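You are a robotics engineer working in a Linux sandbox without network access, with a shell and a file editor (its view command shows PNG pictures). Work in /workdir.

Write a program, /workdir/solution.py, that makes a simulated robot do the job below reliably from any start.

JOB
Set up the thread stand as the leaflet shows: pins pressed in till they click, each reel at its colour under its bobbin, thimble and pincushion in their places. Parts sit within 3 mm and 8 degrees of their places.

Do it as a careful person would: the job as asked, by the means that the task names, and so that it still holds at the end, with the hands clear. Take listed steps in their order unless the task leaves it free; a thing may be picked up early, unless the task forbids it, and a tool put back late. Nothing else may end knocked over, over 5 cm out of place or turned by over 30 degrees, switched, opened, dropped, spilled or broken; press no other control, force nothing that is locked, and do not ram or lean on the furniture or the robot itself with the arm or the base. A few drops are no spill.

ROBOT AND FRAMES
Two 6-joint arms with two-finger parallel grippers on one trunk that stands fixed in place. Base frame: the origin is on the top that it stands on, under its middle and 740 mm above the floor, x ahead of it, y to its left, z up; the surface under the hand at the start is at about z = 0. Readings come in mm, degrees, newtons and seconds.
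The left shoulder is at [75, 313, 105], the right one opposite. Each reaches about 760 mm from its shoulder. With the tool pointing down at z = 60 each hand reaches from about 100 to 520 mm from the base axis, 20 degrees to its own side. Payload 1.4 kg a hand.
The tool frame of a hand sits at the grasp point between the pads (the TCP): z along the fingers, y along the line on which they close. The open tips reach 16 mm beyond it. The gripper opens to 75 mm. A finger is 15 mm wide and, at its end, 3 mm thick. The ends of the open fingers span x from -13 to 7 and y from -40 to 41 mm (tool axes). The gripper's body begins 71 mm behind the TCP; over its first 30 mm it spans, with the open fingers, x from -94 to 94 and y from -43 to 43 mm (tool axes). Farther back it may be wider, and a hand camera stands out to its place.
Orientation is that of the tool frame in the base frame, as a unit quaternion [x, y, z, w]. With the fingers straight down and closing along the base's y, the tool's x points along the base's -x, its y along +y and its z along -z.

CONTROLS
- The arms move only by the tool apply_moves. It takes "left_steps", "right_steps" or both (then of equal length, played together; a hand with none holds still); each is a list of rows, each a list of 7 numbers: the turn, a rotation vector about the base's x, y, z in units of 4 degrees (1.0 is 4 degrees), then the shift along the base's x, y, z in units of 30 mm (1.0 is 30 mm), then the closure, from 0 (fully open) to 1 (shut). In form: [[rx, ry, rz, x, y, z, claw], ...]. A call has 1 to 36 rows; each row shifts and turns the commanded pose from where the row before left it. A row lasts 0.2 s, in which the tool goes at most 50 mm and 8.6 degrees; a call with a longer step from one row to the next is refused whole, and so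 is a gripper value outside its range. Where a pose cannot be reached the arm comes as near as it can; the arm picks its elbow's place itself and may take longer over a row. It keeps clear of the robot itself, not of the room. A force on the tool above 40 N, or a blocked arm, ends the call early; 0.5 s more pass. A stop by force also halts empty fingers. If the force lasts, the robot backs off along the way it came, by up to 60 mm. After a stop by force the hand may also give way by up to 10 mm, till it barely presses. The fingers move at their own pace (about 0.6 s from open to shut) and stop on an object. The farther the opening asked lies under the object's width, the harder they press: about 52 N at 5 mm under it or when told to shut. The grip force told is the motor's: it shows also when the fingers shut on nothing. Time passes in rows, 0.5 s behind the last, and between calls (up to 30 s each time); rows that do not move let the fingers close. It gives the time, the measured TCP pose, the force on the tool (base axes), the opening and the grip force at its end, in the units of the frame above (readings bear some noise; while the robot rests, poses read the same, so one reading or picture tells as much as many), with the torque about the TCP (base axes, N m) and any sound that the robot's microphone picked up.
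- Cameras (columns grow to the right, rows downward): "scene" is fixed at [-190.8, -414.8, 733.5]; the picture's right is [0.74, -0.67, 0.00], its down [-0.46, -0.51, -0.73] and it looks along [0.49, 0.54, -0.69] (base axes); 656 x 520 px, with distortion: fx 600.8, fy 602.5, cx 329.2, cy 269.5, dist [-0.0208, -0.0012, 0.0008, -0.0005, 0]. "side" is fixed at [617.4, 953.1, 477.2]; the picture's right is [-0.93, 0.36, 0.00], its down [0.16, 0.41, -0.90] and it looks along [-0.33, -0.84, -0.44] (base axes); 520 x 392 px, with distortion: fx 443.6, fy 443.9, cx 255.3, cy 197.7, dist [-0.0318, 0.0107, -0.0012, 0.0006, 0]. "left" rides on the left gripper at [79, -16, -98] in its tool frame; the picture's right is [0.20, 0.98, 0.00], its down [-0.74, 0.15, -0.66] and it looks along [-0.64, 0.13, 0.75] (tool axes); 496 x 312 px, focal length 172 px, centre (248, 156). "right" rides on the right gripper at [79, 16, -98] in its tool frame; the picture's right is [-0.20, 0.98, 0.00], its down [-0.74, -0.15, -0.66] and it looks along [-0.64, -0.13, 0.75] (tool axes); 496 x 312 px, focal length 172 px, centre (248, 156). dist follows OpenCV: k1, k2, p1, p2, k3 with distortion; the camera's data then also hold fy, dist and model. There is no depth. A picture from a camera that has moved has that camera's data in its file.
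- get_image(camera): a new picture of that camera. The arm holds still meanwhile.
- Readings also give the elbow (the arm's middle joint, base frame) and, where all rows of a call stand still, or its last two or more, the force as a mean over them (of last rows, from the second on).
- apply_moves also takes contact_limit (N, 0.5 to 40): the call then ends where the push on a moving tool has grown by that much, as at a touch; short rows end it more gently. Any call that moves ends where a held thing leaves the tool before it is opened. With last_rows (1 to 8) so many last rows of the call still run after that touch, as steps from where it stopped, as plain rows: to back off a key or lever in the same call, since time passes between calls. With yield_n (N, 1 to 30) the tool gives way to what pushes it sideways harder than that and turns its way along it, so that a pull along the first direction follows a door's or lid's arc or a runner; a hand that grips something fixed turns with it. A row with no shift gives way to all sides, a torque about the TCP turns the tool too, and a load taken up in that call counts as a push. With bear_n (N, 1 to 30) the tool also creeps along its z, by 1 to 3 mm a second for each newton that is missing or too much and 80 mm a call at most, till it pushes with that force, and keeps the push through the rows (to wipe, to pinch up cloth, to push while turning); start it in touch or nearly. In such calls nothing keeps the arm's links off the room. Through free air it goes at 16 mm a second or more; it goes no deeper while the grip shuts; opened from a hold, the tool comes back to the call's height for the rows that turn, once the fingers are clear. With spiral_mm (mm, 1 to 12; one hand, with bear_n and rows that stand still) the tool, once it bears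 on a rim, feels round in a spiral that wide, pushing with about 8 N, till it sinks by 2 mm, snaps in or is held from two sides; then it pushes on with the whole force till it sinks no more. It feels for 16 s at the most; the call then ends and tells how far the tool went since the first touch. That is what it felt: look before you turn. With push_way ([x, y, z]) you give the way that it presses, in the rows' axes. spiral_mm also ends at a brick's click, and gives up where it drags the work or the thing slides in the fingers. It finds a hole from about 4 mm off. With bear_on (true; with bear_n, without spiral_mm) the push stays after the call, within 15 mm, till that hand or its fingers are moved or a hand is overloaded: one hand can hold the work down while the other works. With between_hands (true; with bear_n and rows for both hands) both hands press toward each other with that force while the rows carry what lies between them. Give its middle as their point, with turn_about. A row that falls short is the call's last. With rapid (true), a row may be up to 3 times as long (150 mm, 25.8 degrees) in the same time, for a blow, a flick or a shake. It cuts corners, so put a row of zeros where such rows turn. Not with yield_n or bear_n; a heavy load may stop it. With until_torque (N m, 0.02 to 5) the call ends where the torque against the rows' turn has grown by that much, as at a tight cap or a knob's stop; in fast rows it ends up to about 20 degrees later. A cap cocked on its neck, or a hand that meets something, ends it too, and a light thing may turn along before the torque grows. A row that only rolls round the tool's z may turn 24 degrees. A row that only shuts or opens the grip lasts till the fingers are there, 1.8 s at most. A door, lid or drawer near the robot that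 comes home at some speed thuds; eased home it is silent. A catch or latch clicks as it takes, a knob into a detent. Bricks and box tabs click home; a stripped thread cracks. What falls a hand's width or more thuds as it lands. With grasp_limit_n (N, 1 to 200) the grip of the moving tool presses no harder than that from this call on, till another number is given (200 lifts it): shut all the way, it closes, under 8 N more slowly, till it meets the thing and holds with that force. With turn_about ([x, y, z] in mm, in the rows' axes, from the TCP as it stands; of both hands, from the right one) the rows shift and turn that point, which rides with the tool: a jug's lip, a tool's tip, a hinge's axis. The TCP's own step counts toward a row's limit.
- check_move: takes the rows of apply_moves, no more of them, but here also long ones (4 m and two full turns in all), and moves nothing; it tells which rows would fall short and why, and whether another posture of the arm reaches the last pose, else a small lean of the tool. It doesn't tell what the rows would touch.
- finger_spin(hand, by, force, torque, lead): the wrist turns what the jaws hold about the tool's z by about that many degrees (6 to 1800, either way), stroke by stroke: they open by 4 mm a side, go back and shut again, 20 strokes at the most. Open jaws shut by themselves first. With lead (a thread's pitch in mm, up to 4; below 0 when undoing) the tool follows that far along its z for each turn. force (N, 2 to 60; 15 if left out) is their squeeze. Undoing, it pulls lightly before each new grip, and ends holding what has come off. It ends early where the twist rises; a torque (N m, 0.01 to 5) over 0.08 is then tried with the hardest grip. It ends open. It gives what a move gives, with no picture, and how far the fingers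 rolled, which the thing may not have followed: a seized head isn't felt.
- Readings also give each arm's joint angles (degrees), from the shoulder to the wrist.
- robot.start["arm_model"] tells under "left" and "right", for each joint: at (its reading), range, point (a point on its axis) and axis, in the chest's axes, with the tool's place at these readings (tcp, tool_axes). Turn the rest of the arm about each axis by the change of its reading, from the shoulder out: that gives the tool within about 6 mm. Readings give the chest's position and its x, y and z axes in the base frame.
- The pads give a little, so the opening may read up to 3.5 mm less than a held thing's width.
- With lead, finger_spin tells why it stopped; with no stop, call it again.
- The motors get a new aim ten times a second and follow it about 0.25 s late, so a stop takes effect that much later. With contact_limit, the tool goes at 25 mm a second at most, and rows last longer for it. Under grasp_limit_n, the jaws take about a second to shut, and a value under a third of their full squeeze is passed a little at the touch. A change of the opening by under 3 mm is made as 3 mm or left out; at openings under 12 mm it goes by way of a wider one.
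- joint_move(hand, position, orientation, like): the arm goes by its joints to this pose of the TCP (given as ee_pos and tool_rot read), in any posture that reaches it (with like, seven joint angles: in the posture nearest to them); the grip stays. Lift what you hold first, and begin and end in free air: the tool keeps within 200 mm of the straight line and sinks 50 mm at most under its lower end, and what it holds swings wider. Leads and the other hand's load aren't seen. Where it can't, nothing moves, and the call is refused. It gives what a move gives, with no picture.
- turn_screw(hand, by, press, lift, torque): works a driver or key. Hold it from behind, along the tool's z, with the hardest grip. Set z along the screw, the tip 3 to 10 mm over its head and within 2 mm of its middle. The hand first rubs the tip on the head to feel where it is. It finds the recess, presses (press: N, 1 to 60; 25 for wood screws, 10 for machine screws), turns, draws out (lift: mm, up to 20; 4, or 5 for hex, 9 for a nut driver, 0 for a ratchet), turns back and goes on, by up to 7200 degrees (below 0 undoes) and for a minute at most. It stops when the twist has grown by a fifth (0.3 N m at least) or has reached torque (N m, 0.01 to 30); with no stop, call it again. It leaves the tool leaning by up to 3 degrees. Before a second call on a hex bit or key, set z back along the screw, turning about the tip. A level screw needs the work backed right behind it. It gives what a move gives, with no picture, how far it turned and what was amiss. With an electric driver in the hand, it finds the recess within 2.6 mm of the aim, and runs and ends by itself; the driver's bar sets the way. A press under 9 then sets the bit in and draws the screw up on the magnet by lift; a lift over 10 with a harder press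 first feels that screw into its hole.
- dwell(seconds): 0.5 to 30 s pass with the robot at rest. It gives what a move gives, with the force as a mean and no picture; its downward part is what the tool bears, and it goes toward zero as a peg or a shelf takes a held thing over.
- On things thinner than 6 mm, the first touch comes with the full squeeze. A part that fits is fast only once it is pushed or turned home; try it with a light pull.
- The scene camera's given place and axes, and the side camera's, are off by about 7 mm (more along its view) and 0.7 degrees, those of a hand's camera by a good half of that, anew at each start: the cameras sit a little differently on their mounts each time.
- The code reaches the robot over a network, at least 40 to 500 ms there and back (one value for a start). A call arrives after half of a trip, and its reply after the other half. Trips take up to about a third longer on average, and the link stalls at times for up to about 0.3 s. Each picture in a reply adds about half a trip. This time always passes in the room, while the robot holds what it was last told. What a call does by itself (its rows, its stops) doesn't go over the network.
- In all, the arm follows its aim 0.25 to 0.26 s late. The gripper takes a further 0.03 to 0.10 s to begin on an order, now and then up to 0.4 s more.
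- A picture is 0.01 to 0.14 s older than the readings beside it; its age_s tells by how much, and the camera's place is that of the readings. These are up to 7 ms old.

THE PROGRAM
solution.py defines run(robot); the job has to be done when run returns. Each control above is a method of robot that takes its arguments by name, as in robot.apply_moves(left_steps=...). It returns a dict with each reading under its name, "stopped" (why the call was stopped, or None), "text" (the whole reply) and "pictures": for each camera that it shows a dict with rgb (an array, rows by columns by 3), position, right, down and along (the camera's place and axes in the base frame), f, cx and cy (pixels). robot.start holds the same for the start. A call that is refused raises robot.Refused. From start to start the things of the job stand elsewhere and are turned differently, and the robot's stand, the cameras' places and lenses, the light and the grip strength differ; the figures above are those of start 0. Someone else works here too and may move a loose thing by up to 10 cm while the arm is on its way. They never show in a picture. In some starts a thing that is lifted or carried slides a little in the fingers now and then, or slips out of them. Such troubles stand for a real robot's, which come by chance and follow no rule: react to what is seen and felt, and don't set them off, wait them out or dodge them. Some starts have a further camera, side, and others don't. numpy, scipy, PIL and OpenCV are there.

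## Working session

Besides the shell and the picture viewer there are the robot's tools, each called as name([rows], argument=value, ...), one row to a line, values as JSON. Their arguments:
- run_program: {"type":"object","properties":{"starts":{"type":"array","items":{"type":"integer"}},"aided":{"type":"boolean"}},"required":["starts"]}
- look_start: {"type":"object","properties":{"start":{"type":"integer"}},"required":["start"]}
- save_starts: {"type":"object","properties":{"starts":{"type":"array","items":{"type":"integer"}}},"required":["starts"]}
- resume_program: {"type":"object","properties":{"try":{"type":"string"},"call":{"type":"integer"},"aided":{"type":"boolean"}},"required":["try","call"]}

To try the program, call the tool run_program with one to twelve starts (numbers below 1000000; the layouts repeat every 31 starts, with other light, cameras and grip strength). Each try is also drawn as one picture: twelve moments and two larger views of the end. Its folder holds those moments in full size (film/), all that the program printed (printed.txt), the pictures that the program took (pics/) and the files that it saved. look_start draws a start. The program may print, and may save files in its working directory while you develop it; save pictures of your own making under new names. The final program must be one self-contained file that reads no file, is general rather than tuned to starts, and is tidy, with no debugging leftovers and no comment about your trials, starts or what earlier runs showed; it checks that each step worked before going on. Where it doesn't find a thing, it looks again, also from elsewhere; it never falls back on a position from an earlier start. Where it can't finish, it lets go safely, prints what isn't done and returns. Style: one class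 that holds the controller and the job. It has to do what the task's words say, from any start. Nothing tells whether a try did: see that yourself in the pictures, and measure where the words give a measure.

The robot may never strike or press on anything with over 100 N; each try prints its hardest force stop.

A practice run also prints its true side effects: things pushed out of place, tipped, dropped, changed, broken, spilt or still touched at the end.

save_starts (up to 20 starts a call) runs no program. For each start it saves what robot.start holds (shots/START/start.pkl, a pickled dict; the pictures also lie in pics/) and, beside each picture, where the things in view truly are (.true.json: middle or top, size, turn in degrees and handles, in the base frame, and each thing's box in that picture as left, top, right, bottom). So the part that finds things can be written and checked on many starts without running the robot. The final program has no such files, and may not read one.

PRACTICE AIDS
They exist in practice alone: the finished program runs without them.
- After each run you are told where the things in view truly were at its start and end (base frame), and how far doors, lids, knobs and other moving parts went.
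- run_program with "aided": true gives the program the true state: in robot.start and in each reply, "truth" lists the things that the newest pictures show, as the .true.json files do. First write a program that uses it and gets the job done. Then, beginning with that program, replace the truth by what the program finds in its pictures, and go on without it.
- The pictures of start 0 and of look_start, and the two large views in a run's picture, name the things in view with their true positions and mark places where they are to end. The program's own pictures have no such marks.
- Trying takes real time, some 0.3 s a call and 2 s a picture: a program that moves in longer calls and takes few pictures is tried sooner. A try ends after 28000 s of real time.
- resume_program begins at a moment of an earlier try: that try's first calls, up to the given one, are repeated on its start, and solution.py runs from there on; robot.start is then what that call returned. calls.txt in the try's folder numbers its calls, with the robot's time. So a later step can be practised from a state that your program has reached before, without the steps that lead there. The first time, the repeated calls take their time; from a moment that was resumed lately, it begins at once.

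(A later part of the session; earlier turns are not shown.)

```bash
cd /workdir && wc -l src/*.py && cat mk.py && cat src/0_head.py src/1_filter.py
```

```text
   322 src/0_head.py
   217 src/1_filter.py
   294 src/2_room.py
   456 src/3_vision.py
   159 src/4_motion.py
   342 src/5_job.py
   140 src/6_work.py
    38 src/dev.py
  1968 total
import sys,glob
s=''.join(open(f).read() for f in sorted(glob.glob('/workdir/src/[0-9]*.py')))
for a in sys.argv[1:]: s+=open(a).read()
compile(s,'s','exec');open('/workdir/solution.py','w').write(s)
"""Sets up the thread stand: pins, reels, bobbins, pincushion and thimble.

One Kalman filter holds the errors of the arms and cameras and the places of all things. Every
picture corrects it, and every move is planned from it. Lengths are in mm, angles in radians.
"""
import contextlib
import itertools
import re
from types import SimpleNamespace as Record

import cv2
import numpy as np
from scipy.sparse.csgraph import dijkstra
from scipy.spatial.transform import Rotation

DEG = np.pi / 180
UP = np.array([0.0, 0.0, 1.0])

# The arms. Joint angles are counted so that the same chain serves both of them.
SIDES = {"left": 1, "right": -1}
LINKS = np.array([[20, 0, 105], [0, 0, 264], [245, 0, 60], [0, 0, -74], [0, 0, 0], [-44, 0, -166.25]])
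AXES = (2, 1, 1, 1, 0, 2)
MASSES = np.array([1.2, 1.0, 0.4, 0.4, 0.7])
LIMITS = np.radians([[-148, -88, -88, -178, -88, -118], [148, 118, 85, -2, 88, 118]])
PLAY = np.radians([0.32, 0.62, 0.46, 0.38, 0.38, 0.45])
JERK = np.radians([0.05, 0.1, 0.13, 0.18, 0.18, 0.18])
STIFFNESS = np.array([80, 80, 80, 10, 10, 10.0])
FOLDED = np.radians([0, -33, 20, -10, 0, 0])
DOWN = np.diag([-1.0, 1.0, -1.0])
FULL_GAP = 75.0

# An arm's share of the filter: joint offsets, sag, backlash, camera mount, what these leave over, the shift of its
# base, and errors that grow with the joints' angles. Whatever the offsets are, the TCP is about where it reads when
# the arm is at home.
OFFSET, SAG, LASH, MOUNT, WOBBLE = slice(0, 6), slice(6, 10), 10, slice(11, 17), slice(17, 23)
BASE, GAIN = slice(23, 26), slice(26, 30)
ARM_MEAN = np.r_[np.zeros(6), np.radians([0.0, 0.1, 0.5, 1.5, -0.15]), np.zeros(12), 2, 0, 3, np.zeros(4)]
ARM_SPREAD = np.r_[np.radians([0.7, 0.9, 1.1, 2.7, 2.2, 2.5, 0.25, 0.3, 0.8, 1.5, 0.08]), 3.5, 2.5, 3.7,
                   np.radians([0.4] * 3 + [0.08, 0.11, 0.11, 0.16, 0.16, 0.16]), 3, 3, 4,
                   np.radians([0.2, 0.35, 0.35, 0.35])]
HOME = np.radians([0, 26, -16, -9, 0, 0])

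# Colour classes after white balance: range of hue and least saturation.
TABLE_COLOUR = np.array([200.0, 192.0, 168.0])
HUES = {"red": (-11, 18, 0.18), "yellow": (39.5, 64, 0.36), "green": (66, 175, 0.13), "blue": (185, 238, 0.16),
        "purple": (240, 305, 0.13), "pink": (-58, -5, 0.13), "wood": (20, 41, 0.38), "brass": (34, 62, 0.45)}
COLOURS = ("red", "yellow", "green", "blue", "purple", "pink")

# Round things: convex parts from bottom to top, each a colour class and its (radius, height) rings.
SHAPES = {
    "reel": [("own", [(13.9, 3.2), (13.9, 39.7)]), ("white", [(15, 39.7), (15, 42)]), (None, [(4.2, 42)])],
    "bobbin": [("own", [(10.3, 0), (10.3, 12)]), ("own", [(10.55, 12)]), (None, [(3.8, 12)])],
    "pincushion": [("wood", [(20.7, 0), (20.7, 19.4)]), ("red", [(19.4, 19.4), (20.5, 24.9), (14.6, 33), (4, 36)]),
                   (None, [(3.6, 37.6)])],
    "thimble": [("dull", [(9.4, 0), (8.2, 18)]), ("steel", [(8.2, 18), (6, 21), (0.5, 22)])],
    "pin": [("brass", [(5.5, 14.5), (5.5, 15.2)]), ("brass", [(2.5, 15.2), (2.5, 74.2), (1.4, 77.8)])],
    "dot": [("own", [(5.4, 0)])],
    "hole": [("shade", [(3.2, 0)])],
    "mast": [("odd", [(49.7, 4.5), (49.7, 43)])],
}
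BARE = {"pin": [("brass", [(2.2, 0), (2.5, 1), (2.5, 14.5)])], "reel": [("white", [(15, 0), (15, 2.3)])]}
SIZES = {"reel": (15, 42), "bobbin": (10.5, 12), "pincushion": (21, 37), "thimble": (9.5, 22),
         "pin": (3, 79), "dot": (5.4, 0), "hole": (3.2, 0), "mast": (49.7, 45)}

# How a thing is taken: its width between the pads, how far over its foot the fingers end when it stands,
# how far from its foot they take it when it lies, and how much higher they may end where room is short.
GRIPS = {"pin": (5, 46, 50, 14), "reel": (29, 19, 27, 11), "bobbin": (21, 2.5, 6, 4), "pincushion": (41, 14, 14, 1),
         "thimble": (18, 5, 10, 5)}
ALIKE = ("reel", "bobbin")
GRIP_SLACK = np.array([0.8, 0.6, 0.8, DEG, 1.5 * DEG, DEG])
YAWS, TILTS = np.arange(0, 360, 7.5) * DEG, np.arange(-50, 66, 5) * DEG

# Where a hand looks around: bearing and distance from its shoulder, turn and tilt of the tool.
LOOKOUTS = [(-70, 200, 0, 10), (-50, 230, -85, 8), (-35, 230, 0, 10), (-25, 330, 0, 25), (-15, 240, 85, 8),
            (5, 230, 0, 10), (5, 230, -85, 8), (15, 320, 0, 25), (45, 230, 0, 10), (60, 230, 85, 8), (85, 230, 0, 10)]

# The directions in which a wall may stand.
BEARINGS = np.array([[np.cos(angle), np.sin(angle), 0] for angle in np.arange(-105, 106, 15) * DEG])

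# Places in the frames of the stand and of the pins' holder.
HOLES = np.array([[x, y, z] for y, z in ((-33, 24), (41, 48)) for x in (-105, -40, 25)], float)
DOTS = HOLES + [0, -27, 0.5]
RECESS, PEG = np.array([97.0, 37.0, 38.0]), np.array([97.0, -37.0, 24.0])
SOCKETS = np.array([[x, y, 8] for y in (-25, 25) for x in (-50, 0, 50)], float)

# How a thing goes on: its foot's height over the surface when seated, how far over that it enters,
# and how far off the middle it still finds its way.
FITS = {"pin": (-14, 14, 1.3), "reel": (1.5, 63.5, 2.2), "bobbin": (43.5, 21.5, 1.9), "pincushion": (0, 10, 1.4),
        "thimble": (0, 14, 2.2)}
LEAFLET_LEAN = 28 * DEG
MAST_LEAN = -0.33
DETOUR = 25.0
DRAG_PUSH = 3.5


def require(condition, trouble):
    """Breaks off the step in hand unless a check holds."""
    if not condition:
        raise RuntimeError(trouble)


def turn(axis, angle):
    """Rotation matrices about one coordinate axis."""
    angle = np.asarray(angle, float)
    i, j = (axis + 1) % 3, (axis + 2) % 3
    matrix = np.zeros(angle.shape + (3, 3))
    matrix[..., axis, axis] = 1
    matrix[..., i, i] = matrix[..., j, j] = np.cos(angle)
    matrix[..., j, i], matrix[..., i, j] = np.sin(angle), -np.sin(angle)
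    return matrix


def spin(vector):
    return Rotation.from_rotvec(vector).as_matrix()


def spin_of(matrix):
    return Rotation.from_matrix(matrix).as_rotvec()


def length(vectors):
    return np.linalg.norm(vectors, axis=-1)


def unit(vectors):
    return vectors / np.maximum(length(vectors), 1e-9)[..., None]


def uprighting(axis):
    """The shortest turns that set axes upright."""
    lean = np.cross(axis, UP)
    return spin(unit(lean) * np.arctan2(length(lean), axis[..., 2])[..., None])


def across(axis):
    """Two unit vectors at right angles to an axis and to each other."""
    first = unit(np.cross(axis, np.eye(3)[np.argmin(np.abs(axis))]))
    return np.stack([first, np.cross(axis, first)])


def grid(*ranges):
    return np.stack(np.meshgrid(*ranges, indexing="ij"), -1).reshape(-1, len(ranges)).astype(float)


def span(low, high, step):
    return np.linspace(low, high, int(np.ceil(abs(high - low) / step)) + 1)


def attitude(yaw, tilt):
    """Tool axes with the camera looking toward yaw and the fingers leaning that way by tilt."""
    return turn(2, yaw) @ turn(1, -np.asarray(tilt)) @ DOWN


def backing(tools):
    """The ways in which tools back off along their fingers, for each mm that they rise."""
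    return UP - tools[..., 2] * [1, 1, 0] / np.maximum(-tools[..., 2:, 2], length(tools[..., :2, 2])[..., None])


def shoulder(hand):
    return np.array([60.0, 300.0 * SIDES[hand], 0.0])


def other_than(hand):
    return next(name for name in SIDES if name != hand)


def chain(joints, base=0.0):
    """The places of the joints and of the TCP, the joints' axes, and the tool's axes."""
    places, axes, frame = [base + np.zeros(joints.shape[:-1] + (3,))], [], np.eye(3)
    for j, axis in enumerate(AXES):
        frame = frame @ turn(axis, joints[..., j])
        axes.append(frame[..., axis])
        places.append(places[-1] + frame @ LINKS[j])
    return np.stack(places, -2), np.stack(axes, -2), frame @ DOWN


def forward(joints, base=0.0):
    places, _, tool = chain(joints, base)
    return places[..., 6, :], tool


def steps_between(postures):
    """The turns and shifts of the tool from each posture to the next."""
    places, tools = forward(np.array(postures))
    return spin_of(tools[1:] @ np.swapaxes(tools[:-1], 1, 2)), np.diff(places, axis=0)


def inverse(place, tool):
    """The joint angles for poses of the TCP, counted from the arm's base; NaN where the arm is too short."""
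    frame = tool @ DOWN
    wrist = place - frame @ LINKS[5]
    swing = np.arctan2(wrist[..., 1], wrist[..., 0])
    rest = turn(2, -swing) @ frame
    pitch = np.arctan2(rest[..., 0, 2], rest[..., 2, 2])
    out = length(wrist[..., :2]) - LINKS[3, 2] * np.sin(pitch) - LINKS[0, 0]
    up = wrist[..., 2] - LINKS[3, 2] * np.cos(pitch) - LINKS[0, 2]
    reach, upper, fore = np.hypot(out, up), length(LINKS[1]), length(LINKS[2])
    with np.errstate(invalid="ignore"):
        lift = np.arctan2(out, up) - np.arccos((reach ** 2 + upper ** 2 - fore ** 2) / (2 * reach * upper))
        elbow = np.arccos((reach ** 2 - upper ** 2 - fore ** 2) / (2 * upper * fore))
    elbow = elbow - np.arctan2(LINKS[2, 0], LINKS[2, 2])
    return np.stack([swing, lift, elbow, pitch - lift - elbow, np.arcsin(np.clip(-rest[..., 1, 2], -1, 1)),
                     np.arctan2(rest[..., 1, 0], rest[..., 1, 1])], -1)


def gravity(joints):
    """The torques, in N m, of the arm's own weight on its second to fifth joint."""
    places, axes, tool = chain(joints)
    centres = np.stack([places[..., 1:3, :].mean(-2), places[..., 2:4, :].mean(-2), places[..., 3, :],
                        places[..., 4, :], places[..., 5, :] + tool @ [10, 0, 70]], -2)
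    levers = np.stack([MASSES[j:] @ (centres[..., j:, :] - places[..., j + 1, None, :]) for j in range(4)], -2)
    return (np.cross(levers, -0.00981 * UP) * axes[..., 1:5, :]).sum(-1)


def camera_mount(hand):
    """The nominal place and axes of a hand's camera in its tool frame."""
    side = SIDES[hand]
    along, right = unit(np.array([-0.6428, 0.1328 * side, 0.7545])), np.array([0.2029 * side, 0.9792, 0])
    down = unit(np.cross(along, right))
    return np.array([78.5, -16.2 * side, -97.7]), np.stack([np.cross(down, along), down, along], 1)


def finger(gap, side):
    """Points on the faces of one finger, in the tool frame."""
    points = []
    for z in span(16, -62, 6):
        rear = np.interp(-z, [-16, 28, 45], [-13, -58, -95])
        inner, outer = 0.06 * max(-z, 0), np.interp(-z, [-16, 10, 50], [3, 7.5, 24.5])
        points += [grid(span(rear, 7, 7), [inner, outer], [z]), grid([rear, 7], span(inner, outer, 6)[1:-1], [z])]
    return (np.concatenate(points) + [0, gap / 2, 0]) * [1, side, 1]


def prism(x, y, top, radius=0.0, half=(0.0, 0.0), yaw=0.0, bottom=0.0, slope=0.0):
    """An upright solid on a rounded rectangle. Its top may slope along its own x."""
    return [x, y, yaw, half[0], half[1], radius, bottom, top, slope]


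def body_solids(bases):
    """The robot's mast and the arms' bases."""
    solids = [prism(0, 0, 45, 50), prism(0, 0, 62, 45, bottom=45), prism(0, 0, 100, 34, bottom=62)]
    solids += [prism(MAST_LEAN * (z - 60), 0, z + 20, 23, bottom=z - 20) for z in range(120, 900, 40)]
    for x, y, _ in bases:
        solids += [prism(x, y, 5, half=(38, 100)), prism(x, y, 140, 41)]
    return np.array(solids)


def skirts(bases):
    """The room that the arms' bases take up beyond what is seen of them."""
    return np.array([prism(x, y, top, radius, half) for x, y, _ in bases
                     for top, radius, half in ((18, 0, (38, 100)), (38, 14, (25, 66)), (58, 27, (12, 33)))])


def prism_distance(points, solid, flat=False):
    """The signed distance of points from prisms, or with flat from their footprints."""
    x, y, yaw, half_x, half_y, radius, bottom, top, slope = np.transpose(solid)
    dx, dy = points[..., 0] - x, points[..., 1] - y
    along, aside = dx * np.cos(yaw) + dy * np.sin(yaw), dy * np.cos(yaw) - dx * np.sin(yaw)
    a, b = np.abs(along) - half_x, np.abs(aside) - half_y
    level = np.hypot(np.maximum(a, 0), np.maximum(b, 0)) + np.minimum(np.maximum(a, b), 0) - radius
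    if flat:
        return level
    over = np.maximum((points[..., 2] - top - slope * along) / np.hypot(1, slope), bottom - points[..., 2])
    return np.where((level > 0) & (over > 0) & (slope == 0), np.hypot(level, over), np.maximum(level, over))


def prism_corners(solid):
    x, y, yaw, half_x, half_y, radius, bottom, top, slope = solid
    angles = (np.arange(16) + 0.5) * np.pi / 8
    rim = np.c_[np.cos(angles), np.sin(angles)]
    rim = rim * radius + np.sign(rim) * [half_x, half_y]
    rim = np.linspace(rim, np.roll(rim, 1, 0), 5)[1:].reshape(-1, 2)
    corners = np.r_[np.c_[rim, np.full(len(rim), bottom)], np.c_[rim, top + slope * rim[:, 0]]]
    return corners @ turn(2, yaw).T + [x, y, 0]


def project(view, points):
    """The pixels of points; NaN for those far outside the field of view."""
    local = (points - view.place) @ view.axes
    with np.errstate(invalid="ignore"):
        flat = local[..., :2] / np.where(local[..., 2:] > 0.25 * length(local)[..., None], local[..., 2:], np.nan)
    return (flat * distortion(view, flat) + skew(view, flat)) * view.focal + view.centre


def distortion(view, flat):
    square = np.minimum((flat ** 2).sum(-1, keepdims=True), 1.0)
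    return 1 + view.lens[0] * square + view.lens[1] * square ** 2


def skew(view, flat):
    pull = view.lens[[3, 2]]
    return 2 * flat * (flat @ pull)[..., None] + pull * (flat ** 2).sum(-1, keepdims=True)


def ray(view, pixels):
    """The directions in which pixels look, scaled to unit depth."""
    seen = flat = (np.asarray(pixels, float) - view.centre) / view.focal
    for _ in range(3):
        flat = (seen - skew(view, flat)) / distortion(view, flat)
    return np.concatenate([flat, np.ones(flat.shape[:-1] + (1,))], -1) @ view.axes.T


def at_height(view, pixels, height):
    """Where the rays of pixels meet a level plane."""
    way = ray(view, pixels)
    return view.place + way * ((height - view.place[2]) / np.minimum(way[..., 2], -1e-3))[..., None]


def sample(image, pixels):
    """Bilinear samples of an image on a two-dimensional array of pixels; zero outside."""
    return cv2.remap(image, np.nan_to_num(pixels, nan=-9).astype(np.float32), None, cv2.INTER_LINEAR)


def paint(mask, pixels, value=1, margin=0):
    """Fills the convex hull of pixels."""
    pixels = pixels[np.isfinite(pixels[:, 0])]
    if len(pixels) > 2:
        hull = np.round(cv2.convexHull(pixels.astype(np.float32)) * 16).astype(np.int32)
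        cv2.fillConvexPoly(mask, hull, value, shift=4)
        if margin:
            cv2.polylines(mask, [hull], True, value, 2 * margin, shift=4)
    return mask


class ThreadStandJob:
    """The controller and the job."""

    def __init__(self, robot):
        self.robot = robot
        self.random = np.random.default_rng(0)
        self.state, self.spread = np.zeros(0), np.zeros((0, 0))
        self.cameras = {name: self.add_state(np.zeros(6), [5, 5, 6] + [0.55 * DEG] * 3)
                        for name in robot.start["pictures"] if name not in SIDES}
        self.gains, self.heard = {}, ""
        self.arms = {}
        for hand in SIDES:
            joints = self.read_joints(hand, robot.start)
            self.arms[hand] = Record(
                slot=self.add_arm(), joints=joints, command=joints.copy(), bias=np.zeros(6),
                way=np.zeros(6), gap=FULL_GAP, opening=FULL_GAP, load=None, tips_seen=0, in_step=False,
                barred=np.zeros((0, 6)), trail=np.zeros((0, 6)))
        self.bounds = np.full(len(BEARINGS), -np.inf)
        for hand, arm in self.arms.items():
            self.widen(shoulder(hand), 140)
            self.widen(self.arm_balls(arm.joints, shoulder(hand))[-1, :3], 125)
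        self.stand, self.holder, self.leaflet, table = (self.add_frame() for _ in range(4))
        self.set_frame(table, np.zeros(3), [0.5, 0.5, DEG])
        self.dots = [self.add_thing("dot", c, self.stand, place) for c, place in zip(COLOURS, DOTS)]
        self.holes = [self.add_thing("hole", c, self.stand, place) for c, place in zip(COLOURS, HOLES)]
        self.pins = [self.add_thing("pin", None, self.holder, place, f"pin {k + 1}") for k, place in enumerate(SOCKETS)]
        self.reels = [self.add_thing("reel", c) for c in COLOURS]
        self.bobbins = [self.add_thing("bobbin", c) for c in COLOURS]
        self.cushion, self.thimble = self.add_thing("pincushion"), self.add_thing("thimble")
        self.parts = self.pins + self.reels + self.bobbins + [self.cushion, self.thimble]
        self.things = self.parts + self.dots + self.holes + [self.add_thing("mast", None, table)]

    # ---------------------------------------------------------------- the filter

    def add_state(self, mean, spread):
        first = len(self.state)
        self.state = np.r_[self.state, mean]
        self.spread = np.pad(self.spread, (0, len(mean)))
        self.spread[first:, first:] = np.diag(np.square(spread))
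        return slice(first, len(self.state))

    def add_arm(self):
        slot, coupling = self.add_state(ARM_MEAN, ARM_SPREAD), np.eye(len(ARM_MEAN))
        places, axes, _ = chain(HOME)
        coupling[BASE, OFFSET] = -np.cross(axes, places[6] - places[:6]).T
        self.spread[slot, slot] = coupling @ self.spread[slot, slot] @ coupling.T
        return slot

    def add_frame(self):
        """A place and turn on the table."""
        return Record(slot=self.add_state(np.zeros(3), np.ones(3)), known=False)

    def set_frame(self, frame, pose, spread):
        self.state[frame.slot] = pose
        self.spread[frame.slot], self.spread[:, frame.slot] = 0, 0
        self.spread[frame.slot, frame.slot] = np.diag(np.square(spread))
        frame.known = True

    def loosen(self, frame, shift, angle=0.0):
        self.spread[frame.slot, frame.slot] += np.diag(np.square([shift, shift, angle]))

    @staticmethod
    def spread_of(frame, spread):
        return np.sqrt(np.diag(spread)[frame.slot][:2].max())

    def add_thing(self, kind, colour=None, frame=None, foot=(0, 0, 0), name=None):
        """A round thing: the middle of its foot and its axis, in a frame or in the hand that holds it."""
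        own = self.add_frame() if kind in GRIPS else None
        return Record(name=name or f"{colour or 'the'} {kind}", kind=kind, colour=colour, own=own,
                      frame=frame or own, foot=np.array(foot, float), axis=UP, hand=None, done=False,
                      radius=SIZES[kind][0], height=SIZES[kind][1], sightings=0, misses=0, tried=[], fallen=False)

    def frame_pose(self, frame):
        x, y, yaw = self.state[frame.slot]
        return np.array([x, y, 0.0]), turn(2, yaw)

    def in_frame(self, frame, points):
        place, axes = self.frame_pose(frame)
        return place + points @ axes.T

    def pose_of(self, thing):
        place, axes = self.tool_pose(thing.hand) if thing.hand else self.frame_pose(thing.frame)
        return place + axes @ thing.foot, axes @ thing.axis

    def middle_of(self, thing):
        foot, axis = self.pose_of(thing)
        return foot + axis * thing.height / 2

    def error_model(self, hand, joints):
        """How the errors of the joints follow from an arm's share of the filter."""
        model = np.zeros(joints.shape + ARM_MEAN.shape)
        model[..., OFFSET] = model[..., WOBBLE] = np.eye(6)
        model[..., 1:5, SAG] = gravity(joints)[..., None] * np.eye(4)
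        model[..., 0, LASH] = self.arms[hand].way[0]
        model[..., :4, GAIN] = (joints - HOME)[..., :4, None] * np.eye(4)
        return model

    def joint_error(self, hand, joints):
        return self.error_model(hand, joints) @ self.state[self.arms[hand].slot]

    def true_joints(self, hand):
        joints = self.arms[hand].joints
        return joints + self.joint_error(hand, joints)

    def motor_joints(self, hand, joints):
        return joints - self.joint_error(hand, joints - self.joint_error(hand, joints))

    def base(self, hand):
        return shoulder(hand) + self.state[self.arms[hand].slot][BASE]

    def tool_pose(self, hand):
        return forward(self.true_joints(hand), self.base(hand))

    def posture(self, hand, place, tool):
        return inverse(place - self.base(hand), tool)

    @staticmethod
    def read_joints(hand, reply):
        """The motors' angles from the joint readings, refined by the finer reading of the TCP."""
        side, read = SIDES[hand], reply[f"{hand}_joint angles"]
        joints = np.radians([-side * read[0], read[1], read[3] - 90, read[4] - 90, side * (read[5] - 90),
                             side * read[6]])
        places, axes, tool = chain(joints, shoulder(hand))
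        read_tool = Rotation.from_quat(reply[f"{hand}_tool_rot"]).as_matrix()
        slope = np.r_[np.cross(axes, places[6] - places[:6]).T / 0.1, axes.T / 0.001, np.eye(6) / 0.001]
        miss = np.r_[(reply[f"{hand}_ee_pos"] - places[6]) / 0.1, spin_of(read_tool @ tool.T) / 0.001, np.zeros(6)]
        return joints + np.linalg.lstsq(slope, miss, rcond=None)[0]

    def take_readings(self, reply):
        self.reply, self.heard = reply, self.heard + str(reply.get("heard", ""))
        for hand, arm in self.arms.items():
            joints = self.read_joints(hand, reply)
            moved = joints - arm.joints
            arm.way = np.where(np.abs(moved) > 0.12 * DEG, np.sign(moved), arm.way)
            arm.joints, arm.gap = joints, reply[f"{hand}_finger_gap"]
            if length(moved) > 0.15 * DEG:
                self.unsettle(hand, 0.93 * np.exp(-length(moved) / (25 * DEG)), 1 + (joints[4] / (32 * DEG)) ** 2)

    def unsettle(self, hand, keep, scale):
        """Keeps only a share of what is known of an arm's leftover errors; the rest is new, on some scale."""
        index = np.arange(len(self.state))[self.arms[hand].slot][WOBBLE]
        self.state[index] *= keep
        self.spread[index] *= keep
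        self.spread[:, index] *= keep
        self.spread[index, index] += (1 - keep ** 2) * (scale * ARM_SPREAD[WOBBLE]) ** 2

    def aim(self, view):
        """Sets a view's pose from the filter, and the slope of its shift and turn over the state."""
        view.slope = np.zeros((6, len(self.state)))
        if view.name in self.cameras:
            slot = self.cameras[view.name]
            view.place, view.axes = view.told[0] + self.state[slot][:3], spin(self.state[slot][3:]) @ view.told[1]
            view.slope[:, slot] = np.eye(6)
            return
        slot = self.arms[view.name].slot
        model, error = self.error_model(view.name, view.joints), self.state[slot]
        places, axes, tool = chain(view.joints + model @ error, self.base(view.name))
        mount = camera_mount(view.name)
        view.tool = places[6], tool
        view.place = places[6] + tool @ (mount[0] + error[MOUNT][:3])
        view.axes = tool @ spin(error[MOUNT][3:]) @ mount[1]
        slope = np.r_[np.cross(axes, view.place - places[:6]).T, axes.T] @ model
        slope[:, MOUNT], slope[:3, BASE] = np.kron(np.eye(2), tool), np.eye(3)
        view.slope[:, slot] = slope

    def predict(self, view, frame, point):
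        """A point of a frame, or else of the view's tool, in the camera's axes, with its slope."""
        slope = view.slope.copy()
        if frame:
            place, axes = self.frame_pose(frame)
            slope[:3, frame.slot] -= np.c_[np.eye(3)[:, :2], np.cross(UP, axes @ point)]
        else:
            place, axes = view.tool
            slope[:, self.arms[view.name].slot][:, np.r_[OFFSET, SAG, LASH, WOBBLE, BASE, GAIN]] = 0
        sight = place + axes @ point - view.place
        return sight @ view.axes, view.axes.T @ (np.cross(sight, slope[3:].T).T - slope[:3])

    def correct(self, view, sightings):
        """Corrects the filter by sightings of points, leaving out those that the rest contradict."""
        prior, kept = self.state.copy(), list(sightings)
        for _ in range(3):
            self.aim(view)
            if not kept:
                return kept
            slopes, misses = [], []
            for sighting in kept:
                expected, slope = self.predict(view, sighting.frame, sighting.point)
                slopes.append(sighting.weight @ slope)
                misses.append(sighting.weight @ (sighting.seen - expected + slope @ (self.state - prior)))
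            while kept:
                slope, miss = np.concatenate(slopes), np.concatenate(misses)
                trust = np.linalg.inv(slope @ self.spread @ slope.T + np.eye(len(miss)))
                pull, count = (trust @ miss).reshape(-1, 3), np.arange(len(kept))
                blocks = trust.reshape(len(kept), 3, -1, 3)[count, :, count]
                surprise = (pull * np.linalg.solve(blocks, pull[..., None])[..., 0]).sum(1)
                worst = np.argmax(surprise)
                if surprise[worst] < 20:
                    break
                del kept[worst], slopes[worst], misses[worst]
            gain = self.spread @ slope.T @ trust
            self.state = prior + gain @ miss if kept else prior
        if kept:
            spread = self.spread - gain @ slope @ self.spread
            self.spread = (spread + spread.T) / 2
        self.aim(view)
        return kept

    @staticmethod
    def sighting(view, frame, point, seen, scatter, pixels):
        """A point of a frame, seen at a place with the given covariance and an error in pixels."""
        sight = seen - view.place
        scatter = scatter + np.eye(3) * (pixels * (sight @ view.axes[:, 2]) / view.focal[0]) ** 2
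        scatter = scatter + np.outer(sight, sight) * 0.02 ** 2
        weight = np.linalg.inv(np.linalg.cholesky(view.axes.T @ scatter @ view.axes))
        return Record(frame=frame, point=point, seen=sight @ view.axes, weight=weight)
```

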